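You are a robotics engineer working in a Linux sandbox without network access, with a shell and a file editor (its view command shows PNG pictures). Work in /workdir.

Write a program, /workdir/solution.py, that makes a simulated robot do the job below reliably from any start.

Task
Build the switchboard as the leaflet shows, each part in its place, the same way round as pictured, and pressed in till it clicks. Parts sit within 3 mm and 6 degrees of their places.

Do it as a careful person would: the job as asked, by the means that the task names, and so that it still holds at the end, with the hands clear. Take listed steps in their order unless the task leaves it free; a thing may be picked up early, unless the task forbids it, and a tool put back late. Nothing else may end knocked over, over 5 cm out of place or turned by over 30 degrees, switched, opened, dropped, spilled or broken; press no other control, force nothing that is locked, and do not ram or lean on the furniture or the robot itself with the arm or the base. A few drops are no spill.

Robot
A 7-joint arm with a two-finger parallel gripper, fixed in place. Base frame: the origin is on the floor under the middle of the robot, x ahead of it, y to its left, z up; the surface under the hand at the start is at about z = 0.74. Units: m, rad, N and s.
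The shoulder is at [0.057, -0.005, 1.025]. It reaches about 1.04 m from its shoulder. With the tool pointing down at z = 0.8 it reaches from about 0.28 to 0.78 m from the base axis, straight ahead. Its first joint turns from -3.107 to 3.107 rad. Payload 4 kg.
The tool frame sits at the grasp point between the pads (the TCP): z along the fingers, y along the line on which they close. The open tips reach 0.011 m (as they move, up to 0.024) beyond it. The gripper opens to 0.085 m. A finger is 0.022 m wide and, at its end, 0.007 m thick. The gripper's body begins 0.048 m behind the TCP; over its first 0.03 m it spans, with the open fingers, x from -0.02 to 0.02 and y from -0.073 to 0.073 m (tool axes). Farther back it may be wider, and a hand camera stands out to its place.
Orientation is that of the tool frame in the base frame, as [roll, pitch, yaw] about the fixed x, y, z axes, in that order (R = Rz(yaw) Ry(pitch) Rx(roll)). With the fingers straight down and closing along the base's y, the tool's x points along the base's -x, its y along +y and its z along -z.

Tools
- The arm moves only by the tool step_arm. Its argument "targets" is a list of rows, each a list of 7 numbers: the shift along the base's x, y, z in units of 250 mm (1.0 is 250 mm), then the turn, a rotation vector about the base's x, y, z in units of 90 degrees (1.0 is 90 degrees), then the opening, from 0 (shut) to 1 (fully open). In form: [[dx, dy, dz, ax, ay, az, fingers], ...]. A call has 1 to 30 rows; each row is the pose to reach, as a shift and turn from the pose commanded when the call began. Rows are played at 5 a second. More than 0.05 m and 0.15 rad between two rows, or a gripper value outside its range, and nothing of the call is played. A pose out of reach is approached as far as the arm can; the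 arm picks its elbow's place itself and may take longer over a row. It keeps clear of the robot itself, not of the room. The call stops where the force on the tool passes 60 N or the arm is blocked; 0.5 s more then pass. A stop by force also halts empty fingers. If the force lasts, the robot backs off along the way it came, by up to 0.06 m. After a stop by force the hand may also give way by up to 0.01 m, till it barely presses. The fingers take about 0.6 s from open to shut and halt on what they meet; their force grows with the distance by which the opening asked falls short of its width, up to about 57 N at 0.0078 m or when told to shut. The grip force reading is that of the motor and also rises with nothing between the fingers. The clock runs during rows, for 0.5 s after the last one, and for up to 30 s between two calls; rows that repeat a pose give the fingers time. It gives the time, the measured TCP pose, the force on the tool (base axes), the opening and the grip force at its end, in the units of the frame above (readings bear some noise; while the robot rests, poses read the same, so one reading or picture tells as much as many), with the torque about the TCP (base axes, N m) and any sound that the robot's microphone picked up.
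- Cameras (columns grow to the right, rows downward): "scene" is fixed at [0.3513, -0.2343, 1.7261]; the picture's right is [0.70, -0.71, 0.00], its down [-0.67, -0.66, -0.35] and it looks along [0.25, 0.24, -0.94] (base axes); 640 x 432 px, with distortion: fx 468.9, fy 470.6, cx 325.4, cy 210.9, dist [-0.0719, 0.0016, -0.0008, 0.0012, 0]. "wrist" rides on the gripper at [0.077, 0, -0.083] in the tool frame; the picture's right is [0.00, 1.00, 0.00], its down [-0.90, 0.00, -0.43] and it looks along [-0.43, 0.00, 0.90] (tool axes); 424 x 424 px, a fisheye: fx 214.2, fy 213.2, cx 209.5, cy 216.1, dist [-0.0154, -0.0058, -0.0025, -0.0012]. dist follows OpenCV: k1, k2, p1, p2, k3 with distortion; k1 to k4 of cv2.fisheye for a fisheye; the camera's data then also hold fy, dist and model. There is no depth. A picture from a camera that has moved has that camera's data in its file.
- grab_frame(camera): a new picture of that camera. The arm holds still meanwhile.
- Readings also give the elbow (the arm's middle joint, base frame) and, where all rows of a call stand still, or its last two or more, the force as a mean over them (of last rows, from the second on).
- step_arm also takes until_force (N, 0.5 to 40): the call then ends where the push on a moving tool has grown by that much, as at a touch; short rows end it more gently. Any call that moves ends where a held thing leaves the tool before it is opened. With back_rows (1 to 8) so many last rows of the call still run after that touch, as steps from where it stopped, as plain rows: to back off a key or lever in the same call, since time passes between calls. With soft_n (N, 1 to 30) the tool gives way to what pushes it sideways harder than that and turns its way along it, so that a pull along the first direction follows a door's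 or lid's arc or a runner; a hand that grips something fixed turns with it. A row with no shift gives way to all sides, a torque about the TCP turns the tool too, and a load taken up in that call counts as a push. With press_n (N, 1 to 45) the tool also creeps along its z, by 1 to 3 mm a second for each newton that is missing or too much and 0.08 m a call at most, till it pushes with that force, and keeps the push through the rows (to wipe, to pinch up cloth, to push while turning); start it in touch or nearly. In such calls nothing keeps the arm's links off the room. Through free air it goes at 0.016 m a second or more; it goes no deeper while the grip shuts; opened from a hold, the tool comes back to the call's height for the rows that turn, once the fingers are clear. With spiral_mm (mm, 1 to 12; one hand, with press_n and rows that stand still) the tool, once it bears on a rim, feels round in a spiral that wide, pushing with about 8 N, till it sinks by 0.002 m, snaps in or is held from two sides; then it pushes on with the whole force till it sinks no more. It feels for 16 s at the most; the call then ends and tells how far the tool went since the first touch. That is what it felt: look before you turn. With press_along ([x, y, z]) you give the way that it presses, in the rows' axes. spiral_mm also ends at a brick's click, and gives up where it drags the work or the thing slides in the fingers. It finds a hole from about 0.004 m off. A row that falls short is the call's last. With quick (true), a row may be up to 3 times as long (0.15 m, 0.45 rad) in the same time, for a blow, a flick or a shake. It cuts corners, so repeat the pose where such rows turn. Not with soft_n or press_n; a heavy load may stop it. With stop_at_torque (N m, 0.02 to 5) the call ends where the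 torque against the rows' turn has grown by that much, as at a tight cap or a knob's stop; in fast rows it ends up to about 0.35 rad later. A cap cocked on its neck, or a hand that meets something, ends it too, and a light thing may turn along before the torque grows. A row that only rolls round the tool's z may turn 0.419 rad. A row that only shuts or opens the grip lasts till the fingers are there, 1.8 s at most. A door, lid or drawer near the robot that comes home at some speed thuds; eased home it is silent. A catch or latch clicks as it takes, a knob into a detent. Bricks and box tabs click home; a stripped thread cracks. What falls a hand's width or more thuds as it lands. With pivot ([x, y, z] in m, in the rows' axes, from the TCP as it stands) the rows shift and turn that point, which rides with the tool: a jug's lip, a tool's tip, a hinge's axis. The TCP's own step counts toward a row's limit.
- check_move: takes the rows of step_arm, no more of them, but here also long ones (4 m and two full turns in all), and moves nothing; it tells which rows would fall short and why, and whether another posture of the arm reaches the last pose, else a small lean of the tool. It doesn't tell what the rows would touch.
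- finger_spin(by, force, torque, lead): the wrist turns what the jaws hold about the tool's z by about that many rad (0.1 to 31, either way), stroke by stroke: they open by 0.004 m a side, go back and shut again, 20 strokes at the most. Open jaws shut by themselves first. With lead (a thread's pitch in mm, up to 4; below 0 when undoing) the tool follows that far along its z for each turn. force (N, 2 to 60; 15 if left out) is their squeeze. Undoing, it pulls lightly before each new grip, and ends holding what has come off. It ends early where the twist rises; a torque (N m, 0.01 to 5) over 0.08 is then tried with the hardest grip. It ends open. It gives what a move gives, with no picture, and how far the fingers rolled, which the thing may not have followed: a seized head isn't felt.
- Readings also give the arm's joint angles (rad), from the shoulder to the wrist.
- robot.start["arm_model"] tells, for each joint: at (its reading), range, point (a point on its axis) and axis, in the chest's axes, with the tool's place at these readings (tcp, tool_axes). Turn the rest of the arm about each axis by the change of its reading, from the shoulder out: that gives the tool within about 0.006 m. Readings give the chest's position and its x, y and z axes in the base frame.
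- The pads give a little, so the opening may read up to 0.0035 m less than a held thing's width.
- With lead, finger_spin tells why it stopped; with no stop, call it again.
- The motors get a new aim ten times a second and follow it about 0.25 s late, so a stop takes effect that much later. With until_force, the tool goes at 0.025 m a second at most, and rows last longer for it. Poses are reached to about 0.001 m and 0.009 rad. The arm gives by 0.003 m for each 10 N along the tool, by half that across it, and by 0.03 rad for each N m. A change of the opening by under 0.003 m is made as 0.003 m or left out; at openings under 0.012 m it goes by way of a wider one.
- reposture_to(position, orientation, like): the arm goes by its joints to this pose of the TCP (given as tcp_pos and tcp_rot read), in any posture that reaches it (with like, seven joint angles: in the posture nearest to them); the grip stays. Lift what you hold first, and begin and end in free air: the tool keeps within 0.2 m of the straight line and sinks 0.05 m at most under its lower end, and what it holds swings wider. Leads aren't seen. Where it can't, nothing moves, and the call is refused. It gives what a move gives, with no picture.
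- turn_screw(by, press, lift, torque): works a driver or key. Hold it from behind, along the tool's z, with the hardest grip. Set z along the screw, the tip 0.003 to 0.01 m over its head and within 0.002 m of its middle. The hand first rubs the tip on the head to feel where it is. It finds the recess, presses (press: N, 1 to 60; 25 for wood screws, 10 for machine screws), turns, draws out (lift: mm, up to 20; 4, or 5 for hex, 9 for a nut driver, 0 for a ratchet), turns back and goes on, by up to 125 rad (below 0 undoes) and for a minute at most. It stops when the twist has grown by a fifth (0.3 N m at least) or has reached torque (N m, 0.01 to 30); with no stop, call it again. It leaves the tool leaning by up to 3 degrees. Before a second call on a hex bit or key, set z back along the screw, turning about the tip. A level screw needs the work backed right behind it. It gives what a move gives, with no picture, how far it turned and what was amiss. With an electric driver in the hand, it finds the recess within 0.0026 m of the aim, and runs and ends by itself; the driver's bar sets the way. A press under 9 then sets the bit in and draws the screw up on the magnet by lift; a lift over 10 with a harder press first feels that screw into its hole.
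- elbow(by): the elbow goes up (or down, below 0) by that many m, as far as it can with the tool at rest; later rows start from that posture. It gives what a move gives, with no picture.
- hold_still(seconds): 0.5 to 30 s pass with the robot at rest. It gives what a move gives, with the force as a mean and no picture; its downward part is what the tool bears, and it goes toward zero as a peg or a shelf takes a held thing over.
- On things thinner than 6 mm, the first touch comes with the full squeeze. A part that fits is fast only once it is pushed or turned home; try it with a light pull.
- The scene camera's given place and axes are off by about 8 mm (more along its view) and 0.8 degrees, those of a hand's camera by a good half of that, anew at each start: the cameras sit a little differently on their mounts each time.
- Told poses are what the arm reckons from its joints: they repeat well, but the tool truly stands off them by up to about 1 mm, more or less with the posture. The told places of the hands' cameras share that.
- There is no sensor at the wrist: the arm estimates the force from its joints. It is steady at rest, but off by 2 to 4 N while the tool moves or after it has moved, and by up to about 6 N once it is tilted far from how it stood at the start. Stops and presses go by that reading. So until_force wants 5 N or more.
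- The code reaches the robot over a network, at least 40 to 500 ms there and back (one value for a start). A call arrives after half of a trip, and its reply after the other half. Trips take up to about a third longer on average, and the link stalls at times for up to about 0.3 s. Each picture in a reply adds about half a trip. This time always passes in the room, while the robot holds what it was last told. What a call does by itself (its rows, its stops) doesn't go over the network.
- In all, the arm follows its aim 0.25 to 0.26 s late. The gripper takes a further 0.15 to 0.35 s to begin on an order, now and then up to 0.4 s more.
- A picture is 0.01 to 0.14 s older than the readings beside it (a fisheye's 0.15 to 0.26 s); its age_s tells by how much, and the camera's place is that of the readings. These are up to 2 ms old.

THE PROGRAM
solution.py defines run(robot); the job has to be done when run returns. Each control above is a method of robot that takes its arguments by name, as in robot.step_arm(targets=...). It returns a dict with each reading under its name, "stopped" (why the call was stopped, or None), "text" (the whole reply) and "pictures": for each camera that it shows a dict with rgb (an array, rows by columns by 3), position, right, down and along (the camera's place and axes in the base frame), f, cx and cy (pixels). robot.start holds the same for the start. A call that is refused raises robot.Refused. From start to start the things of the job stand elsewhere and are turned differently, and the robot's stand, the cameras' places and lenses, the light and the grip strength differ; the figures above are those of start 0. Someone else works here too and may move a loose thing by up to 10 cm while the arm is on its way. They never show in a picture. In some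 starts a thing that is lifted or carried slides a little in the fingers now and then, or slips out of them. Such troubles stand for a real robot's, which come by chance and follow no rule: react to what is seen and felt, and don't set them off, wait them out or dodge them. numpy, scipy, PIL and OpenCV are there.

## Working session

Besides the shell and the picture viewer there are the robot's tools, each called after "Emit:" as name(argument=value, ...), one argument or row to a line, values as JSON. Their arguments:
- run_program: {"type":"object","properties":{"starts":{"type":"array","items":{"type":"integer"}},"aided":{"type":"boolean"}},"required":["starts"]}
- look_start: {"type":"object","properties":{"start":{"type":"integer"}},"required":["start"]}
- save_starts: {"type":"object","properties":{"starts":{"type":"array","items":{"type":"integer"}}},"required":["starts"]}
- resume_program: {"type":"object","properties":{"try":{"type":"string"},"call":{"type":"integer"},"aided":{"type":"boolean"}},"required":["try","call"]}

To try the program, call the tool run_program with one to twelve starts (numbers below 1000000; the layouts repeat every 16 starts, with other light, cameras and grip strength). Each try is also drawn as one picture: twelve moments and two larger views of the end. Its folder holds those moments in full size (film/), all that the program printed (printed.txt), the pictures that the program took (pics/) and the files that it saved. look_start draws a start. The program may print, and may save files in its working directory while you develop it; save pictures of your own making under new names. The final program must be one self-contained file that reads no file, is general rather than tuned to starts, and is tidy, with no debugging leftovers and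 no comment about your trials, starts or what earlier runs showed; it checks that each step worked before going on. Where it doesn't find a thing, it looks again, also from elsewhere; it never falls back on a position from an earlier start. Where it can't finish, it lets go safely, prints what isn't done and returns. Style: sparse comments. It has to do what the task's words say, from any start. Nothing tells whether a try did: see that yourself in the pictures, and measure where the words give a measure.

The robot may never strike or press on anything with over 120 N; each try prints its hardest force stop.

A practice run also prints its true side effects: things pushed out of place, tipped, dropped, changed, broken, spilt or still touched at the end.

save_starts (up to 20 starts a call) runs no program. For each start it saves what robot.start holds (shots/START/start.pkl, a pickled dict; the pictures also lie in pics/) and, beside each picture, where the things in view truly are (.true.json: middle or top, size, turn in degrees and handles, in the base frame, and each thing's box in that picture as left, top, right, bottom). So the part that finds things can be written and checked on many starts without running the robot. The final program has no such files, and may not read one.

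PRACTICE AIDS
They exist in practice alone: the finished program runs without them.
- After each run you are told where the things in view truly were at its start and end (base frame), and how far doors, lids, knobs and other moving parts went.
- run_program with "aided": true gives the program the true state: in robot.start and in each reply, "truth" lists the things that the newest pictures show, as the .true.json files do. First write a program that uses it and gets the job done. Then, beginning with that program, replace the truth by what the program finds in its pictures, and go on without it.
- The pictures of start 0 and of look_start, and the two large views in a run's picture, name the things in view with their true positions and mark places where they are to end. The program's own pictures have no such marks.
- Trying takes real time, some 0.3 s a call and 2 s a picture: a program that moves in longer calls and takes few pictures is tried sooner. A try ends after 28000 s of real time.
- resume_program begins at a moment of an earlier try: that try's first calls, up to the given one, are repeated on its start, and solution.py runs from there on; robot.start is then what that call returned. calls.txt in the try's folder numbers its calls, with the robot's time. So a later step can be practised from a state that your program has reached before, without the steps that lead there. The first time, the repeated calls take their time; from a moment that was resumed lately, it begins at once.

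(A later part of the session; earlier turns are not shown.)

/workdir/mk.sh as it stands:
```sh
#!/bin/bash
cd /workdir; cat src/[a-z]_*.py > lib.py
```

```bash
cd /workdir; ls; ls src; wc -l src/*.py; cat build.sh; cat src/mk.sh
```

```text
__pycache__
build.sh
cal.pkl
cam.py
collect_tail.py
data.py
debug_tail.py
dev.py
drift.py
ed.py
exp_press.py
kin.py
lib.py
m1.pkl
m2.pkl
m2.py
m3.py
meas.py
mk.sh
o1.txt
o2.txt
pics
rooms.pkl
runs
shots
solution.py
src
start0
stat.pkl
t1.py
t_cal.py
t_dim.py
t_find.py
t_ill.py
t_k.py
t_none.py
t_plan.py
t_room.py
t_sp.py
t_stat.py
t_w.py
tf.sh
things.pkl
tr.sh
util_head.py
v
a_geometry.py
b_arm.py
c_models.py
d_vision.py
e_room.py
f_search.py
g_routes.py
h_grips.py
i_job.py
  106 src/a_geometry.py
  180 src/b_arm.py
  209 src/c_models.py
  271 src/d_vision.py
  119 src/e_room.py
  176 src/f_search.py
  134 src/g_routes.py
  159 src/h_grips.py
  365 src/i_job.py
 1719 total
#!/bin/bash
cd /workdir; ./mk.sh; if [ "$1" = final ]; then cp lib.py solution.py; else cat lib.py debug_tail.py > solution.py; fi; python -m py_compile solution.py; python -m pyflakes lib.py 2>/dev/nullcat: src/mk.sh: No such file or directory
```

```bash
cd /workdir/src; cat a_geometry.py b_arm.py c_models.py
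```

```text
"""Builds the switchboard from what the hand camera sees.

Lengths are in mm and poses are 4x4 matrices in the base frame. A part's own frame has its
z up and its y pointing away from the robot when it sits as the leaflet shows it.
"""
from contextlib import suppress
from functools import cache
from itertools import chain, product

import cv2
import numpy as np
from scipy import ndimage
from scipy.spatial.transform import Rotation

X, Y, Z = np.eye(3)
DOWN = np.diag([-1.0, 1.0, -1.0])
TABLE = 740.0


class Trouble(Exception):
    """A step went wrong and has to be tried anew."""


class Dropped(Trouble):
    """The held part left the fingers."""


def turn(axis, degrees=1.0):
    return Rotation.from_rotvec(np.radians(np.multiply(axis, degrees))).as_matrix()


def turn_of(matrix):
    return np.degrees(Rotation.from_matrix(matrix).as_rotvec())


def pose(place=(0, 0, 0), axes=None):
    result = np.eye(4)
    result[:3, 3] = place
    if axes is not None:
        result[:3, :3] = axes
    return result


def inverse(frame):
    return np.linalg.inv(frame)


def shifted(frame, shift):
    return pose(shift) @ frame


def apply(frame, points):
    return np.asarray(points) @ np.swapaxes(frame[..., :3, :3], -1, -2) + frame[..., None, :3, 3]


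def spot(frame, point):
    return frame[:3, :3] @ point + frame[:3, 3]


def gap(first, second):
    """Distance and angle between two poses."""
    return (np.linalg.norm(first[:3, 3] - second[:3, 3]),
            np.linalg.norm(turn_of(first[:3, :3] @ second[:3, :3].T)))


def wrap(degrees):
    return (degrees + 180) % 360 - 180


def heading(vector):
    return np.degrees(np.arctan2(vector[1], vector[0]))


def tool_axes(yaw, tilt=0.0):
    """The camera looks towards yaw; a tilt below zero puts it on top of the hand."""
    return turn(Z, yaw) @ turn(Y, -tilt) @ DOWN


def yaw_and_lean(frame):
    axis = np.cross(-Z, frame[:3, 2])
    lean = axis * np.degrees(np.arctan2(np.linalg.norm(axis), -frame[2, 2])) / max(np.linalg.norm(axis), 1e-9)
    yaw = heading(-turn(-lean) @ frame[:3, 0])
    return yaw, turn(Z, -yaw) @ lean


def line(start, end, step=40.0, spin=None):
    """Poses from start to end; spin is the change of yaw if it is not the shortest."""
    (yaw, lean), (last_yaw, last_lean) = yaw_and_lean(start), yaw_and_lean(end)
    spin = wrap(last_yaw - yaw) if spin is None else spin
    shift = end[:3, 3] - start[:3, 3]
    swing = np.hypot(spin, np.linalg.norm(last_lean - lean))
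    count = int(np.ceil(max(np.linalg.norm(shift) / step, swing / 7.0, 1e-3)))
    return [pose(start[:3, 3] + shift * s, turn(Z, yaw + spin * s) @ turn(lean + (last_lean - lean) * s) @ DOWN)
            for s in np.arange(1, count + 1) / count]


def grid(*axes):
    return np.stack(np.meshgrid(*axes, indexing='ij'), -1)


def corners(low, high):
    return np.array(list(product(*zip(low, high))), float)


def disc(radius):
    return cv2.getStructuringElement(cv2.MORPH_ELLIPSE, (2 * radius + 1,) * 2)


# ---------------------------------------------------------------- the arm

FULL_OPENING = 85.0
WRIST_LENGTH = 309.5


def tip(opening):
    """How far the fingertips reach beyond the TCP."""
    return np.sqrt(57.15 ** 2 - (opening / 2 - 5.3) ** 2) - 32.6


def finger_boxes(opening):
    """Pads, their backs, knuckles and links as (low, high) in the tool frame."""
    side, end = opening / 2, tip(opening)
    boxes = [((-11, side, end - 38), (11, side + 7.5, end)),
             ((-11, side, end - 38), (11, side + 13, end - 18)),
             ((-20, side - 2, end - 56), (20, side + 31, end - 37)),
             ((-14, 0, -92), (14, min(side + 44, 73), end - 46))]
    return [np.sort(np.array(box) * [1, s, 1], axis=0) for box in boxes for s in (1, -1)]


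def box_skin(low, high, step):
    points = grid(*[np.linspace(a, b, int(np.ceil((b - a) / step)) + 1) for a, b in zip(low, high)]).reshape(-1, 3)
    return points[((points == low) | (points == high)).any(1)]


@cache
def hand_points(opening):
    """Points on the pads, and points on the rest of the hand up to the wrist."""
    boxes = finger_boxes(opening)
    pads = np.vstack([box_skin(*box, 7.5) for box in boxes[:4]])
    boxes = boxes[4:] + [((-58, -18, -112), (-34, 18, -79)), ((40, -46, -160), (72, 46, -128)),
                         ((60, -14, -114), (100, 14, -78))]
    angle, z = grid(np.radians(np.arange(0, 360, 22.5)), np.arange(-79, -330, -20)).reshape(-1, 2).T
    radius = np.where(z > -125, 38, 46)
    tube = np.c_[radius * np.cos(angle), radius * np.sin(angle), z]
    return np.float32(pads), np.float32(np.vstack([box_skin(*box, 15) for box in boxes] + [tube]))


class Kinematics:
    def __init__(self, start):
        model = start['arm_model']
        chest = pose(np.array(start['chest position']) * 1e3, np.array(start['chest axes']).T)
        self.at = np.array(model['at'])
        self.limit = np.array(model['range'])
        self.points = apply(chest, np.array(model['point']) * 1e3)
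        axes = np.array(model['axis']) @ chest[:3, :3].T
        self.axes = axes / np.linalg.norm(axes, axis=1, keepdims=True)
        self.cross = np.cross(np.eye(3)[None], self.axes[:, None])
        self.tcp = chest @ pose(np.array(model['tcp']) * 1e3, np.array(model['tool_axes']).T)

    def forward(self, joints):
        """Tool poses, joint places and joint axes for rows of joint angles."""
        angle = (joints - self.at)[..., None, None]
        steps = np.tile(np.eye(4), (len(joints), 7, 1, 1))
        steps[..., :3, :3] += np.sin(angle) * self.cross + (1 - np.cos(angle)) * (self.cross @ self.cross)
        steps[..., :3, 3] = self.points - np.einsum('njab,jb->nja', steps[..., :3, :3], self.points)
        for j in range(1, 7):
            steps[:, j] = steps[:, j - 1] @ steps[:, j]
        points = np.einsum('njab,jb->nja', steps[..., :3, :3], self.points) + steps[..., :3, 3]
        return steps[:, 6] @ self.tcp, points, np.einsum('njab,jb->nja', steps[..., :3, :3], self.axes)

    def allowed(self, joints):
        inside = (joints > self.limit[:, 0] + 0.08) & (joints < self.limit[:, 1] - 0.08)
        return inside.all(-1) & (joints[..., 3] > 0.3) & (np.abs(joints[..., 5]) > 0.15)

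    def solve(self, poses, swivel):
        """Elbow-up joint angles with the third joint given, and which of them are usable."""
        wrist = poses[:, :3, 3] - WRIST_LENGTH * poses[:, :3, 2]
        joints = np.tile([0, 0.6, swivel, 1.3, 0, 0, 0.0], (len(poses), 1))
        joints[:, 0] = np.arctan2(wrist[:, 1], wrist[:, 0] - self.points[0, 0]) + 0.5 * swivel
        free = [0, 1, 3]
        for _ in range(14):
            _, points, axes = self.forward(joints)
            slope = np.cross(axes[:, free], points[:, 5:6] - points[:, free])
            step = np.linalg.solve(slope @ slope.swapaxes(1, 2) + 30 * np.eye(3), slope @ (wrist - points[:, 5])[..., None])
            joints[:, free] += np.clip(step[..., 0], -0.4, 0.4)
            joints[:, 3] = np.clip(joints[:, 3], 0.2, 2.6)
        tool, points, axes = self.forward(joints)
        basis = np.stack([np.cross(axes[:, 5], axes[:, 4]), axes[:, 5], axes[:, 4]], 1)
        rest = basis @ poses[:, :3, :3] @ tool[:, :3, :3].swapaxes(1, 2) @ basis.swapaxes(1, 2)
        joints[:, 4] = np.arctan2(rest[:, 1, 2], rest[:, 0, 2])
        joints[:, 5] = np.arccos(np.clip(rest[:, 2, 2], -1, 1))
        joints[:, 6] = np.arctan2(rest[:, 2, 1], -rest[:, 2, 0])
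        return joints, self.allowed(joints) & (np.linalg.norm(wrist - points[:, 5], axis=1) < 2)

    def follow(self, joints, poses):
        """The postures that the arm will take along these poses, or None if it can't."""
        postures = []
        for goal in poses:
            for _ in range(3):
                tool, points, axes = (a[0] for a in self.forward(joints[None]))
                error = np.r_[(goal[:3, 3] - tool[:3, 3]) * 1e-3, np.radians(turn_of(goal[:3, :3] @ tool[:3, :3].T))]
                slope = np.c_[np.cross(axes, tool[:3, 3] - points) * 1e-3, axes]
                joints = joints + slope @ np.linalg.solve(slope.T @ slope + 1e-5 * np.eye(6), error)
            if np.abs(error).max() > 0.003 or not self.allowed(joints):
                return None
            postures.append(joints)
        return np.array(postures)


class Arm:
    def __init__(self, robot):
        self.robot = robot
        self.kinematics = Kinematics(robot.start)
        self.opening = FULL_OPENING
        self.holding = False
        self.clicks = 0
        self.read(robot.start)
        self.aim = self.tcp

    def read(self, reply):
        self.tcp = pose(np.array(reply['tcp_pos']) * 1e3, Rotation.from_euler('xyz', reply['tcp_rot']).as_matrix())
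        self.joints = np.array(reply['joint angles'])
        self.force = np.array(reply['wrist_force'])
        self.width = reply['grip_width'] * 1e3
        self.stopped = reply.get('stopped') or ''
        self.listen(reply)
        if self.stopped:
            self.aim = self.tcp
        if self.holding and ('left the tool' in self.stopped or self.width < 8):
            self.holding = False
            raise Dropped('the part left the fingers')

    def listen(self, reply):
        heard = ' '.join(row for row in reply.get('text', '').splitlines() if row.startswith('heard'))
        self.clicks += heard.count('snap') + heard.count('click')

    def send(self, poses, **options):
        rows = [[*(p[:3, 3] - self.aim[:3, 3]) / 250, *turn_of(p[:3, :3] @ self.aim[:3, :3].T) / 90,
                 min(self.opening / 85.5, 1.0)] for p in poses]
        reply = self.robot.step_arm(targets=np.round(rows, 6).tolist(), **options)
        self.aim = poses[-1]
        self.read(reply)

    def play(self, poses):
        """Moves through free air."""
        poses = list(poses) + [poses[-1]]
        for part in np.array_split(np.array(poses), -(-len(poses) // 24)):
            self.send(part)
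            if self.stopped and 'left the tool' not in self.stopped:
                raise Trouble(self.stopped)
        distance, angle = gap(self.aim, self.tcp)
        share = 1.0 if distance > 1.6 or angle > 1.0 else 0.3
        self.aim = pose(self.aim[:3, 3] + share * (self.tcp[:3, 3] - self.aim[:3, 3]),
                        turn(share * turn_of(self.tcp[:3, :3] @ self.aim[:3, :3].T)) @ self.aim[:3, :3])

    def move(self, goal, step=40.0):
        for _ in range(3):
            self.play(line(self.aim, goal, step))
            distance, angle = gap(goal, self.tcp)
            if distance < 1.6 and angle < 1.0:
                return
        raise Trouble('the arm does not get to its pose')

    def feel(self, goal, force=7.0):
        """Moves slowly and tells whether it touched something on the way."""
        self.send(line(self.aim, goal), until_force=force)
        return bool(self.stopped)

    def fingers(self, opening):
        self.opening, self.holding = opening, False
        self.send([self.aim] * 2)

    def push(self, force, poses=None, **options):
        """Presses down, at the spot or along the poses."""
        self.send(poses or [self.aim] * 7, press_n=force, press_along=[0, 0, -1], **options)
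        self.aim = pose((*self.aim[:2, 3], self.tcp[2, 3] - 0.3 * force), self.aim[:3, :3])

    def reposture(self, goal, joints):
        with suppress(self.robot.Refused):
            reply = self.robot.reposture_to(position=(goal[:3, 3] * 1e-3).tolist(), like=joints.tolist(),
                                            orientation=Rotation.from_matrix(goal[:3, :3]).as_euler('xyz').tolist())
            self.aim = goal
            self.read(reply)
        if self.stopped or gap(goal, self.tcp)[0] > 5:
            self.aim = self.tcp
            raise Trouble('the arm did not change its posture')


# ---------------------------------------------------------------- the parts

# Brightness, coolness and tint against the table's wood: of faces turned up, of the others, and their spread.
PAINTS = {
    'wood': ((0.02, 0.03, 0.02), (-0.25, -0.07, -0.03), (0.13, 0.1, 0.035)),
    'birch': ((0.35, 0.08, -0.14), (0.3, 0.0, -0.18), (0.13, 0.1, 0.035)),
    'any': ((0.4, 0.45, -0.02), (-0.3, 0.4, 0.0), (0.5, 0.35, 0.15)),
    'white': ((0.98, 0.55, -0.03), (0.38, 0.47, -0.01), (0.17, 0.06, 0.03)),
    'grey': ((0.51, 0.6, -0.01), (0.08, 0.54, 0.0), (0.15, 0.06, 0.03)),
    'body': ((0.06, 0.6, 0.0), (-0.5, 0.45, 0.02), (0.15, 0.09, 0.035)),
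    'black': ((-0.32, 0.55, -0.02), (-0.78, 0.36, 0.01), (0.16, 0.11, 0.04)),
    'blue': ((0.25, 1.45, 0.11), (-0.24, 1.3, 0.2), (0.17, 0.28, 0.08)),
    'red': ((0.03, -0.56, 0.9), (-0.5, -0.65, 0.68), (0.17, 0.22, 0.2)),
    'orange': ((0.0, -0.7, 0.62), (-0.45, -0.85, 0.5), (0.22, 0.22, 0.15)),
    'clay': ((0.14, -0.62, 0.08), (-0.2, -0.7, 0.1), (0.2, 0.15, 0.08)),
    'gold': ((0.52, -0.16, -0.36), (-0.08, -0.24, -0.35), (0.18, 0.11, 0.08)),
    'brass': ((0.3, -0.27, -0.48), (-0.15, -0.27, -0.42), (0.2, 0.14, 0.1)),
    'rim': ((-0.28, 0.12, -0.16), (-0.7, 0.18, -0.01), (0.14, 0.2, 0.09)),
    'slate': ((0.32, 0.64, -0.01), (-0.42, 0.52, 0.01), (0.17, 0.06, 0.03)),
    'cream': ((0.73, 0.43, -0.09), (0.26, 0.34, -0.12), (0.22, 0.05, 0.03)),
}
PAINT = {name: index for index, name in enumerate(PAINTS)}
DIRECTIONS = np.array([turn(Z, 137.5 * i) @ turn(Y, np.degrees(np.arccos(1 - (i + 0.5) / 60))) @ Z
                       for i in range(120)])


class Solid:
    """A convex prism of one paint."""

    def __init__(self, outline, bottom, top, paint, frame=np.eye(4)):
        self.paint = PAINT[paint]
        self.lower = apply(frame, np.c_[outline, np.full(len(outline), bottom)])
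        self.up = frame[:3, 2]
        self.upper = self.lower + self.up * (top - bottom)
        self.thin = top - bottom < 0.5
        sides = np.cross(np.roll(self.lower, -1, 0) - self.lower, self.up)
        self.normals = np.vstack([sides / np.linalg.norm(sides, axis=1, keepdims=True), self.up, -self.up])
        self.offsets = (self.normals * np.vstack([self.lower, self.upper[0], self.lower[0]])).sum(1)

    def faces(self):
        """Quadrilaterals that cover the surface, each with its normal."""
        count = len(self.lower)
        for i in range(count // 2 - 1):
            ring = [i, i + 1, count - 2 - i, count - 1 - i]
            yield self.upper[ring], self.up
            if not self.thin:
                yield self.lower[ring], -self.up
        for i in range(0 if self.thin else count):
            yield np.vstack([self.lower[[i - 1, i]], self.upper[[i, i - 1]]]), self.normals[(i - 1) % count]

    def edges(self):
        """Edges, each with the normals of its two faces."""
        count = len(self.lower)
        for i in range(count):
            side = self.normals[(i - 1) % count]
            yield self.upper[i - 1], self.upper[i], side, self.up
            if not self.thin:
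                yield self.lower[i - 1], self.lower[i], side, -self.up
                yield self.lower[i], self.upper[i], side, self.normals[i]


def block(width, length, bottom, top, paint, at=(0, 0), frame=np.eye(4)):
    outline = np.array([[-1, -1], [1, -1], [1, 1], [-1, 1]]) * [width / 2, length / 2] + at
    return Solid(outline, bottom, top, paint, frame)


def peg(diameter, bottom, top, paint, at=(0, 0), frame=np.eye(4)):
    angles = np.linspace(0, 2 * np.pi, 20 if diameter > 10 else 8, endpoint=False)
    radius = diameter / 2 / np.sqrt(np.cos(angles[1] / 2))
    return Solid(np.c_[np.cos(angles), np.sin(angles)] * radius + at, bottom, top, paint, frame)


def shares(length, step):
    count = max(1, round(length / step))
    return (np.arange(count) + 0.5) / count


class Model:
    """Samples of the surface and the edges of a set of solids."""

    def __init__(self, solids, step):
        self.solids = solids
        self.planes = np.vstack([s.normals for s in solids])
        self.offsets = np.concatenate([s.offsets for s in solids])
        self.starts = np.cumsum([0] + [len(s.offsets) for s in solids[:-1]])
        self.vertices = np.vstack([np.vstack([s.lower, s.upper]) for s in solids])
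        self.low, self.high = self.vertices.min(0), self.vertices.max(0)
        self.middle = (self.low + self.high) / 2
        self.sample_surface(step)
        self.sample_edges(step * 0.4)
        faces = [(np.linspace(quad, np.roll(quad, -1, 0), 6, endpoint=False, axis=1).reshape(-1, 3), normal, solid.paint)
                 for solid in solids for quad, normal in solid.faces()]
        self.outlines, self.face_normals, self.face_paints = map(np.array, zip(*faces))

    def sample_surface(self, step):
        rows = []
        for solid in self.solids:
            for (a, b, c, d), normal in solid.faces():
                s, t = grid(shares(np.linalg.norm(b - a), step), shares(np.linalg.norm(d - a), step)).reshape(-1, 2, 1).swapaxes(0, 1)
                points = (a + (b - a) * s) * (1 - t) + (d + (c - d) * s) * t
                area = np.linalg.norm(np.cross(c - a, d - b)) / 2 / len(points)
                rows.append(np.c_[points, np.tile([*normal, area, solid.paint], (len(points), 1))])
        rows = np.vstack(rows).astype(np.float32)
        rows = rows[~self.inside(rows[:, :3] + 0.1 * rows[:, 3:6]).any(1)]
        self.points, self.normals, self.paints = rows[:, :3], rows[:, 3:6], rows[:, 7].astype(np.int32)
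        self.depths = (self.points * self.normals).sum(1)
        self.exposed = rows[:, 6] * np.array([~self.hides(self.points, eye) | (self.normals @ eye < self.depths)
                                              for eye in self.middle + 250 * DIRECTIONS])

    def sample_edges(self, step):
        rows = []
        paints = np.array([s.paint for s in self.solids])
        for solid in self.solids:
            for a, b, first, second in solid.edges():
                length = np.linalg.norm(b - a)
                points = a + (b - a) * shares(length, step)[:, None]
                probes = [self.inside(points + 0.1 * way) for way in (first - second, second - first, first + second)]
                seam = (np.any(probes, 0) & (paints == solid.paint)).any(1) | (probes[0].any(1) & probes[1].any(1))
                rows.append(np.c_[points, np.tile([*(b - a) / length, *first, *second], (len(points), 1))][~seam])
        self.edges = np.vstack(rows).reshape(-1, 4, 3)

    def inside(self, points):
        return np.maximum.reduceat(points @ self.planes.T - self.offsets, self.starts, 1) < 0

    def hides(self, points, eye):
        """Which points the solids hide from the eye."""
        slope = (eye - points) @ self.planes.T
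        reach = (self.offsets - 0.1 - points @ self.planes.T) / np.where(slope == 0, 1e-9, slope)
        enter = np.maximum.reduceat(np.where(slope < 0, reach, 0), self.starts, 1)
        leave = np.minimum.reduceat(np.where(slope >= 0, reach, 1), self.starts, 1)
        return (leave > np.maximum(enter, 0)).any(1)


def module(width, paint, *details):
    return Model([block(width - 3, 37.8, 0, 20, 'body'), block(width, 44.3, 20, 32, paint), *details], 4.0)


def rocker(paint, mark, length):
    frame = pose((0, 0, 33.6), turn(X, 3.7))
    return block(18, 40, -3, 0, paint, frame=frame), block(14, length, 0, 0.2, mark, (0, 18 - length / 2), frame)


def plate(width, length, paint, columns, inner, outer):
    """A plate with two rows of openings; columns are their limits along x."""
    limits = np.reshape([-width / 2, *columns, width / 2], (-1, 2))
    bars = [block(b - a, outer - inner, 0, 8, paint, ((a + b) / 2, side * (inner + outer) / 2))
            for a, b in limits for side in (1, -1)]
    rims = [block(width, length / 2 - outer, 0, 8, paint, (0, side * (length / 2 + outer) / 2)) for side in (1, -1)]
    return Model([block(width, 2 * inner, 0, 8, paint), *rims, *bars], 6.0)


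COLUMNS = -56.25 + 22.5 * np.arange(4)
WIDE_COLUMN, ROW = 45.0, 36.0
MODELS = {
    'box': Model([block(177, 143, 0, 3, 'cream'),
                  *[block(184, 3.5, 0, 45, 'cream', (0, side * 73.25)) for side in (1, -1)],
                  *[block(3.5, 143, 0, 45, 'cream', (side * 90.25, 0)) for side in (1, -1)]], 9.0),
    'gland': Model([peg(19, 75, 95, 'clay', (-45, 21), pose(axes=turn(X, 90)))], 4.0),
    'frame': plate(175, 141, 'slate', [*np.add.outer(COLUMNS, [-9.9, 9.9]).ravel(), 23.85, 66.15], 16.5, 55.5),
    'cover': plate(184, 150, 'gold', [-68.4, 68.4], 12.9, 59.1),
    'switch': module(21.7, 'white', *rocker('white', 'red', 8)),
    'bell push': module(21.7, 'blue', *rocker('blue', 'white', 9)),
    'lamp': module(21.7, 'red', block(13, 30, 32, 34, 'orange')),
    'fuse': module(21.7, 'black', peg(15, 32, 34, 'grey')),
    'dimmer': module(44.3, 'grey', peg(6, 32, 42, 'grey'),
                     *[peg(3.6, 32, 32.2, 'white', turn(Z, a)[:2, 0] * 17) for a in range(0, 360, 45)]),
    'socket': module(44.3, 'white', peg(8, 32, 32.2, 'black', (0, 11)),
                     *[peg(6, 32, 32.2, 'black', (side * 9, -9)) for side in (1, -1)]),
    'knob': Model([peg(24, 0, 14.8, 'rim'), peg(19, 14.8, 15, 'brass')], 3.0),
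}
PLATES, WIDE = ('frame', 'cover'), ('dimmer', 'socket')
SMALL = tuple(kind for kind in MODELS if kind not in ('box', 'gland', *PLATES))
SYMMETRY = {'box': 2, 'cover': 2, 'lamp': 2, 'fuse': 2, 'dimmer': 2, 'knob': 12}


def attitudes(kind):
    """The ways in which a part can rest, upright first."""
    if kind == 'knob':
        return [np.eye(3), turn(Y, 90), turn(X, 180)]
    if kind in SMALL:
        return [np.eye(3), turn(Y, 85.7), turn(Y, -85.7), turn(X, 80.8), turn(X, -80.8), turn(X, 180)]
    return [np.eye(3)]


def resting(kind, axes, place):
    """The pose of a part with these axes whose middle is over the place and whose lowest point is at it."""
    model = MODELS[kind]
    return pose(place - np.r_[(axes @ model.middle)[:2], (model.vertices @ axes[2]).min()], axes)


def nearest_pose(kind, frame, wish):
    """Of the poses that are the same as the frame for a symmetrical part, the one closest to the wish."""
    step = 1 if kind == 'knob' else 360 / SYMMETRY.get(kind, 1)
    return frame @ pose(axes=turn(Z, step * round(heading((frame[:3, :3].T @ wish[:3, :3])[:, 0]) / step)))


class Thing:
    def __init__(self, kind, frame):
        self.kind, self.model, self.frame = kind, MODELS[kind], frame

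    @property
    def middle(self):
        return spot(self.frame, self.model.middle)

    @property
    def top(self):
        return apply(self.frame, self.model.vertices)[:, 2].max()
```

```bash
cd /workdir/src; cat d_vision.py e_room.py
```

```text
# ---------------------------------------------------------------- seeing

def twists(rows):
    """Poses from rows of a shift and a rotation vector in degrees."""
    rows = np.atleast_2d(rows)
    frames = np.tile(np.eye(4), (len(rows), 1, 1))
    frames[:, :3, :3], frames[:, :3, 3] = turn(rows[:, 3:]), rows[:, :3]
    return frames


class View:
    """A picture of the hand camera, sorted by paint."""

    def __init__(self, picture, opening, mount):
        self.told = pose(np.array(picture['position']) * 1e3,
                         np.array([picture['right'], picture['down'], picture['along']]).T)
        self.focal = np.array([picture['f'], picture.get('fy', picture['f'])], np.float32)
        self.centre = np.array([picture['cx'], picture['cy']], np.float32)
        angles = np.linspace(0.01, 1.3, 40)
        stretch = angles * np.polyval([*picture['dist'][3::-1], 1], angles ** 2) / np.sin(angles)
        self.stretch = np.polyfit(np.cos(angles), stretch, 5).astype(np.float32)
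        self.rgb, self.opening = picture['rgb'], opening
        self.size = np.array(self.rgb.shape[1::-1])
        self.mount(mount)
        self.sort_paints()

    def mount(self, mount):
        """Takes over the camera's place on the hand, and masks the fingers."""
        self.frame = self.told @ mount.error
        self.back = inverse(self.frame)
        lit = np.zeros(self.size[::-1], np.uint8)
        cv2.circle(lit, np.round(self.centre).astype(int), int(self.focal[0] * 1.05), 1, -1)
        from_tool = inverse(mount.told @ mount.error)
        for box in finger_boxes(self.opening):
            outline = np.round(self.pixels(apply(from_tool, box_skin(*box, 12)))).astype(np.int32)
            cv2.fillConvexPoly(lit, cv2.convexHull(outline), 0)
        self.seen = cv2.erode(lit, disc(mount.doubt), borderValue=0) > 0

    def colours(self):
        """Brightness, coolness and tint of each pixel, relative to the table's wood around it."""
        logs = np.log(cv2.GaussianBlur(self.rgb.astype(np.float32), (0, 0), 0.7) + 8)
        colours = logs @ np.array([[1 / 3, -1, 1], [1 / 3, 0, -2], [1 / 3, 1, 1]], np.float32)
        wooden = self.seen & (np.abs(colours[..., 1] + 0.6) < 0.3) & (np.abs(colours[..., 2]) < 0.2)
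        colours -= np.median(colours[wooden if wooden.sum() > 1000 else self.seen][::5], 0)
        wooden = np.float32(self.seen & (np.abs(colours[..., 1]) < 0.25) & (np.abs(colours[..., 2]) < 0.08))
        light, share = (cv2.GaussianBlur(layer, (0, 0), 20) for layer in (colours[..., 0] * wooden, wooden))
        colours[..., 0] -= 0.9 * light / (share + 0.03)
        return colours

    def sort_paints(self):
        """Keeps eight times the log-likelihood of each paint, lit and shaded, at each pixel."""
        planes = np.moveaxis(self.colours(), 2, 0).copy()
        self.likeness = np.empty((len(PAINTS), 2, *planes.shape[1:]), np.int8)
        for maps, (lit, shaded, spread) in zip(self.likeness, PAINTS.values()):
            for k, (mean, widths) in enumerate([(lit, spread), (shaded, [1.6 * w for w in spread])]):
                distance = sum(((plane - m) / w) ** 2 for plane, m, w in zip(planes, mean, widths))
                maps[k] = np.maximum(-36 * np.log1p(distance / 6) - 8 * np.log(np.prod(widths)), -70)
        self.explain([])

    def shows(self, paint):
        return self.likeness[PAINT[paint]].max(0)

    def explain(self, things):
        """Sets how likely each pixel is without the thing that is looked for."""
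        faces = []
        for thing in things:
            model = thing.model
            outlines, normals = apply(thing.frame, model.outlines), model.face_normals @ thing.frame[:3, :3].T
            points = apply(self.back, outlines)
            front = (((self.frame[:3, 3] - outlines[:, 0]) * normals).sum(1) > 0) & (points[..., 2].max(1) > 0)
            faces += zip(outlines[front, :, 2].mean(1), (2 * model.face_paints + (normals[:, 2] < 0.5))[front].tolist(),
                         np.round(self.pixels(points[front])).astype(np.int32))
        labels = np.zeros(self.seen.shape, np.uint8)
        for _, label, outline in sorted(faces, key=lambda face: face[0]):
            cv2.fillPoly(labels, [outline], label)
        self.usual = np.maximum(np.maximum(self.shows('wood'), self.shows('birch') - 12), self.shows('any') - 8)
        for label in {face[1] for face in faces}:
            area = cv2.dilate(np.uint8(labels == label), disc(2)) > 0
            np.maximum(self.usual, self.likeness[label // 2, label % 2], out=self.usual, where=area)

    def project(self, x, y, z):
        """Columns and rows at which points of the camera's frame appear, and one over their distances."""
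        nearness = 1 / np.sqrt(x * x + y * y + z * z)
        cosine = z * nearness
        scale = self.stretch[0] * cosine
        for factor in self.stretch[1:-1]:
            scale += factor
            scale *= cosine
        scale = (scale + self.stretch[-1]) * nearness
        return x * scale * self.focal[0] + self.centre[0], y * scale * self.focal[1] + self.centre[1], nearness

    def pixels(self, points):
        return np.stack(self.project(*np.moveaxis(points, -1, 0))[:2], -1)

    def cells(self, points):
        columns, rows, _ = self.project(*np.moveaxis(points, -1, 0))
        return self.cell(rows, 1), self.cell(columns, 0)

    def cell(self, coordinates, axis):
        return np.clip(coordinates + 0.5, 0, float(self.size[axis] - 1)).astype(np.int32)

    def evidence(self, model, placed):
        """How well the model explains its pixels at each of these poses, and how many they are."""
        placed = placed.astype(np.float32)
        eyes = -np.einsum('hab,ha->hb', placed[:, :3, :3], placed[:, :3, 3])
        areas = np.maximum(eyes @ model.normals.T - model.depths, 0) * model.exposed[((eyes - model.middle) @ DIRECTIONS.T).argmax(1)]
        used = np.nonzero(areas.any(0))[0]
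        points = model.points[used].T
        columns, rows, nearness = self.project(*(placed[:, k, :3] @ points + placed[:, k, 3:] for k in range(3)))
        cells = self.cell(rows, 1) * int(self.size[0]) + self.cell(columns, 0)
        weights = areas[:, used] * self.seen.take(cells) * nearness * nearness * nearness * self.focal[0] ** 2
        shaded = self.frame[2, :3].astype(np.float32) @ placed[:, :3, :3] @ model.normals[used].T < 0.5
        odds = self.likeness.take((2 * model.paints[used] + shaded) * self.seen.size + cells) - self.usual.take(cells).astype(np.float32)
        return np.einsum('hn,hn->h', weights, np.clip(odds, -24, 24)) / 24, weights.sum(1)

    def match(self, model, placed, reach, others=()):
        """Pairs the model's visible edge points with the picture's edges near them."""
        eye = inverse(placed)[:3, 3]
        points, along, first, second = model.edges.swapaxes(0, 1)
        front = [((eye - points) * normal).sum(1) > 0 for normal in (first, second)]
        keep = (front[0] ^ front[1]) | (front[0] & ((first * second).sum(1) < 0.5))
        keep &= self.seen[self.cells(apply(placed, points))]
        points, along = points[keep], along[keep]
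        keep = ~model.hides(points, eye)
        for model_in_way, placed_in_way in others:
            within = inverse(placed_in_way)
            keep &= ~model_in_way.hides(apply(within @ placed, points), within[:3, 3])
        points, along = points[keep], along[keep]
        if not len(points):
            return points, np.zeros((0, 2)), np.zeros((0, 2)), np.zeros(0)
        pixels = self.pixels(apply(placed, points))
        along = self.pixels(apply(placed, points + 0.3 * along)) - pixels
        along /= np.linalg.norm(along, axis=1, keepdims=True) + 1e-9
        across = along[:, ::-1] * [1, -1]
        steps = np.arange(-reach - 1.5, reach + 1.6, 0.25)
        image = np.sqrt(self.rgb.astype(np.float32) + 4)
        probes = (pixels[:, None] + across[:, None] * steps[:, None]).astype(np.float32)
        profile = sum(cv2.remap(image, probes + np.float32(k * along[:, None]), None, cv2.INTER_CUBIC) for k in (-1.3, 0, 1.3))
        slope = np.linalg.norm(ndimage.gaussian_filter1d(profile, 2.2, axis=1, order=1), axis=2) * 4 / 3
        before, middle, after = slope[:, :-2], slope[:, 1:-1], slope[:, 2:]
        offsets = steps[1:-1] + 0.125 * (before - after) / np.minimum(before - 2 * middle + after, -1e-6)
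        merit = ((middle > before) & (middle >= after) & (np.abs(steps[1:-1]) <= reach)) \
            * np.minimum(middle, 1.2) * np.exp(-(steps[1:-1] / reach) ** 2)
        best = np.arange(len(points)), merit.argmax(1)
        weights = np.clip((middle[best] - 0.2) / 0.6, 0, 1) * (merit[best] > 0)
        return points, pixels + across * (offsets[best] * (weights > 0))[:, None], across, weights


def climb(score, start, steps, rounds=5):
    """Pattern search from several starting rows at once."""
    rows = np.array(start, float)
    moves = np.diag(steps)[np.nonzero(steps)[0]]
    moves = np.vstack([moves, -moves])
    best, scale = score(rows), np.ones(len(rows))
    for _ in range(10 * rounds):
        busy = np.nonzero(scale > 0.5 ** rounds)[0]
        if not len(busy):
            break
        trials = rows[busy, None] + moves * scale[busy, None, None]
        values = score(trials.reshape(-1, rows.shape[1])).reshape(len(busy), -1)
        gains = np.maximum(values - best[busy, None], 0)
        joint = rows[busy] + (gains / (gains.max(1, keepdims=True) + 1e-9)) @ moves * scale[busy, None]
        trials, values = np.concatenate([trials, joint[:, None]], 1), np.c_[values, score(joint)]
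        better = values.max(1) > best[busy]
        rows[busy[better]] = trials[np.arange(len(busy)), values.argmax(1)][better]
        best[busy[better]] = values.max(1)[better]
        scale[busy[~better]] /= 2
    return rows, best


def fit_edges(things, views, about, spread, reaches, others=()):
    """Moves things as one body about a frame till their edges meet those in the pictures.

    The spread is that of six motions of the body and, if given, of six of the camera. Returns both
    motions and the share of the edges that were met.
    """
    spread = np.r_[spread, np.zeros(12 - len(spread))]
    free = np.nonzero(spread)[0]
    stiffness = np.diag(1 / spread[free] ** 2)

    def motions(row):
        body, camera = twists(row.reshape(2, 6))
        return about @ body @ inverse(about), camera

    def placing(row):
        body, camera = motions(row)
        return [[inverse(camera) @ view.back @ body @ thing.frame for thing in things] for view in views]

    def misses(row):
        return np.concatenate([((view.pixels(apply(placed, points)) - found) * across).sum(1)
                               for (view, points, found, across, _), placed in zip(pairs, chain(*placing(row)))])

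    row = np.zeros(12)
    for reach in reaches:
        pairs = []
        for view, poses in zip(views, placing(row)):
            bodies = [(thing.model, placed) for thing, placed in zip(things, poses)]
            fixed = [(other.model, view.back @ other.frame) for other in others]
            pairs += [(view, *view.match(*body, reach, bodies[:i] + bodies[i + 1:] + fixed)) for i, body in enumerate(bodies)]
        weights = np.concatenate([pair[4] for pair in pairs])
        miss = misses(row)
        slope = np.array([misses(row + 0.01 * unit) - miss for unit in np.eye(12)[free]]).T / 0.01
        change = np.zeros(len(free))
        for _ in range(6):
            trust = weights / (1 + ((miss + slope @ change) / max(0.4, reach / 4)) ** 2)
            change = -np.linalg.solve(slope.T * trust @ slope + stiffness, slope.T * trust @ miss + stiffness @ row[free])
        row[free] += change
    return *motions(row), (weights * (np.abs(miss + slope @ change) < 0.8)).sum() / max(len(weights), 20)


def evidence(model, views, frames):
    """The summed evidence of the views for each pose, and its mean per pixel."""
    total, area = np.sum([view.evidence(model, view.back @ frames) for view in views], 0)
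    return total, total / np.maximum(area, 50)


def settle(model, views, frames, steps, rounds=4, axes=None):
    """Shifts and turns each pose about the model's middle to where the evidence is greatest."""
    middles = np.array([pose(spot(frame, model.middle), axes) for frame in frames])
    local = inverse(middles) @ frames

    def poses(rows):
        index = rows[:, 6].astype(int)
        return middles[index] @ twists(rows[:, :6]) @ local[index]

    def score(rows):
        return evidence(model, views, poses(rows))[0] - 1e6 * (np.linalg.norm(rows[:, :3], axis=1) > 3.5 * steps[0])

    rows, best = climb(score, np.c_[np.zeros((len(frames), 6)), np.arange(len(frames))], [*steps, 0], rounds)
    return poses(rows), best


class Mount:
    """Where the camera is told to sit on the hand, and how far off that is."""

    def __init__(self, picture, tcp):
        axes = np.array([picture['right'], picture['down'], picture['along']]).T
        self.told = inverse(tcp) @ pose(np.array(picture['position']) * 1e3, axes)
        self.error = np.eye(4)
        self.doubt = 22

    def calibrate(self, box, views):
        """Finds the camera's error and the pose of the box from pictures all round it."""
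        def score(rows):
            placed = box.frame @ twists(rows[:, 6:])
            return sum(view.evidence(box.model, inverse(twists(rows[:, :6])) @ view.back @ placed)[0] for view in views)

        def fit(error, frame, reaches):
            self.error = error
            for view in views:
                view.mount(self)
            body, camera, share = fit_edges([Thing('box', frame)], views, frame,
                                            [30, 30, 0.5, 0.05, 0.05, 5, 6, 6, 6, 0.6, 0.6, 0.6], reaches)
            return share, error @ camera, body @ frame

        camera, body = twists(climb(score, np.zeros((1, 12)), [4, 4, 4, 0, 0, 0, 4, 4, 0, 0, 0, 2], 3)[0].reshape(2, 6))
        best = fit(camera, box.frame @ body, (8, 6, 5, 4, 3, 2, 1.5))
        self.doubt = 4
        # The rim's inner and outer edges are easily mistaken for each other, so neighbouring fits are tried too.
        for _ in range(2):
            _, error, frame = best
            trials = [(error @ pose(shift), frame @ pose(offset)) for shift in (0 * X, 4 * X, -4 * X, 4 * Y, -4 * Y)
                      for offset in (0 * X, 2 * X, -2 * X, 2 * Y, -2 * Y)]
            best = max((fit(*trial, (4, 3, 2, 1.5)) for trial in trials), key=lambda result: result[0])
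            if best[0] > 0.85:
                break
        share, self.error, box.frame = fit(*best[1:], (2, 1.5, 1.5))
        if share < 0.5:
            raise Trouble('the box does not match its pictures')


# ---------------------------------------------------------------- the room

CELL = 2.0
ORIGIN = np.array([160.0, -600.0])
GROUND = grid(ORIGIN[0] + CELL * np.arange(450), ORIGIN[1] + CELL * np.arange(660), [TABLE])[:, :, 0].astype(np.float32)
CARD_SLOPE = 1.6
TALLEST = 170.0
UNSEEN, STRANGE = -1, 999


def map_cells(points):
    cells = np.clip((points[..., :2] - ORIGIN) / CELL + 0.5, 0, np.array(GROUND.shape[:2]) - 1).astype(np.int32)
    return cells[..., 0], cells[..., 1]


def fill_map(canvas, points, value):
    outline = np.round((points[:, 1::-1] - ORIGIN[::-1]) / CELL * 8).astype(np.int32)
    cv2.fillConvexPoly(canvas, cv2.convexHull(outline), float(value), shift=3)


def shadow(view, things=()):
    """For each spot of the table: the height down to which the ray to it is known to be free."""
    wood = view.shows('wood') > np.maximum(view.shows('birch'), view.shows('any')) - 8
    marks = np.where(view.seen, np.where(cv2.medianBlur(np.uint8(wood), 3), 0, STRANGE), UNSEEN).astype(np.int16)
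    marks = marks[view.cells(apply(view.back.astype(np.float32), GROUND))]
    known = np.zeros_like(marks)
    eye = view.frame[:3, 3]
    for thing in sorted(things, key=lambda thing: thing.top):
        points = apply(thing.frame, thing.model.vertices)
        fill_map(known, eye + (points - eye) * (eye[2] - TABLE) / (eye[2] - points[:, 2:]), thing.top - TABLE)
    return np.where(marks == STRANGE, np.where(known := cv2.dilate(known, disc(2)), known, STRANGE), marks).astype(np.int16)


def cross_section(view, marks, height, flags=0):
    """Marks on the table, moved up along the view's rays to this height."""
    eye = view.frame[:3, 3]
    scale = max(1 - height / (eye[2] - TABLE), 0.01)
    shift = (eye[1::-1] - ORIGIN[::-1]) / CELL * (1 - scale)
    return cv2.warpAffine(marks, np.c_[np.eye(2) * scale, shift], marks.shape[::-1],
                          flags=cv2.INTER_NEAREST | flags, borderValue=UNSEEN)


def votes(views, shadows, height):
    """How many views see through each spot at this height, and how many see something strange there."""
    free, strange = np.zeros((2, *GROUND.shape[:2]), np.uint8)
    for view, marks in zip(views, shadows):
        layer = cross_section(view, marks, height)
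        free += (layer >= 0) & (layer < height)
        strange += layer == STRANGE
    return free, strange


def span(flags, cells):
    """The first and the last coordinate of the longest run of flags."""
    runs, _ = ndimage.label(ndimage.median_filter(flags, 7))
    if not runs.any():
        raise Trouble('no table in view')
    return cells[runs == np.bincount(runs[runs > 0]).argmax()][[0, -1]]


class Room:
    """The heights of all that is no part of the job: walls, standing cards and other things."""

    def __init__(self, views):
        shadows = [shadow(view) for view in views]
        free, strange = votes(views, shadows, 1)
        wood = cv2.morphologyEx(np.uint8(free > strange), cv2.MORPH_OPEN, disc(3)) > 0
        xs, ys = GROUND[:, 0, 0], GROUND[0, :, 1]
        self.right, self.left = span(wood.sum(0) > 25, ys)
        self.front, self.back = span(wood.sum(1) > 8, xs)
        self.walls = (GROUND[..., 1] < self.right) | (GROUND[..., 0] > self.back + 20)
        self.cards = self.find_cards(views, shadows)
        self.open = ~self.walls & (np.abs(GROUND[..., 0] - 590) < 360) & (cv2.dilate(self.cards, disc(3)) == 0)
        self.open &= (GROUND[..., 0] > self.front + 10) & (GROUND[..., 0] < self.back - 20)
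        free, strange = votes(views, self.own_shadows(views, shadows), 85)
        self.low = (cv2.erode(np.uint8(self.open), disc(3)) > 0) & (2 * free >= strange)
        self.take(np.where(GROUND[..., 1] < self.right, 2000, TALLEST))

    def take(self, heights):
        self.heights = heights.astype(np.float32)
        self.around = cv2.dilate(self.heights, np.ones((61, 61), np.uint8)) + TABLE

    def own_shadows(self, views, shadows):
        """The shadows without those of the cards and the walls."""
        wide = cv2.dilate(self.cards, disc(3))
        for view, marks in zip(views, shadows):
            covered = [cross_section(view, wide, height, cv2.WARP_INVERSE_MAP) > height for height in range(10, 260, 10)]
            marks[(marks == STRANGE) & (~self.open | np.any(covered, 0))] = UNSEEN
        return shadows

    def measure(self, views, things):
        shadows = self.own_shadows(views, [shadow(view, things) for view in views])
        heights = np.zeros_like(self.cards)
        solid = np.uint8(self.open)
        for height in range(4, int(TALLEST), 8):
            free, strange = votes(views, shadows, height)
            solid = cv2.morphologyEx(solid & (strange >= 2) & (strange > 3 * free), cv2.MORPH_OPEN, disc(1))
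            heights[solid > 0] = height + 6
        # Thin or shiny things hardly show, so whatever is broad counts as tall.
        heights[cv2.erode(np.uint8(ndimage.binary_fill_holes(heights > 0)), disc(7)) > 0] = TALLEST
        hidden = np.zeros_like(heights)
        for plate in (thing for thing in things if thing.kind in PLATES):
            fill_map(hidden, apply(plate.frame, plate.model.vertices), 10)
        self.take(np.where(self.walls, 2000, np.max([heights, hidden, self.cards], 0)))

    def find_cards(self, views, shadows):
        """Finds cards that lean back, as wide slopes that no view sees through."""
        steps = np.arange(2, 160, 4)
        hits = []
        for height in steps:
            free, strange = votes(views, shadows, height)
            solid = (strange > 2 * free) | (free + strange == 0) & (height > 30)
            hits.append(np.roll(solid, -round(height / CARD_SLOPE / CELL), 0))
        foot = np.all(hits[:3], 0) & (np.mean(hits, 0) > 0.93) & (GROUND[..., 0] > self.back - 280) & ~self.walls
        xs = GROUND[:, 0, 0]
        start = ndimage.median_filter(np.where(foot.any(0), xs[foot.argmax(0)], 2000), 45)
        return np.clip((xs[:, None] - start) * CARD_SLOPE, 0, 280).astype(np.float32)
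```

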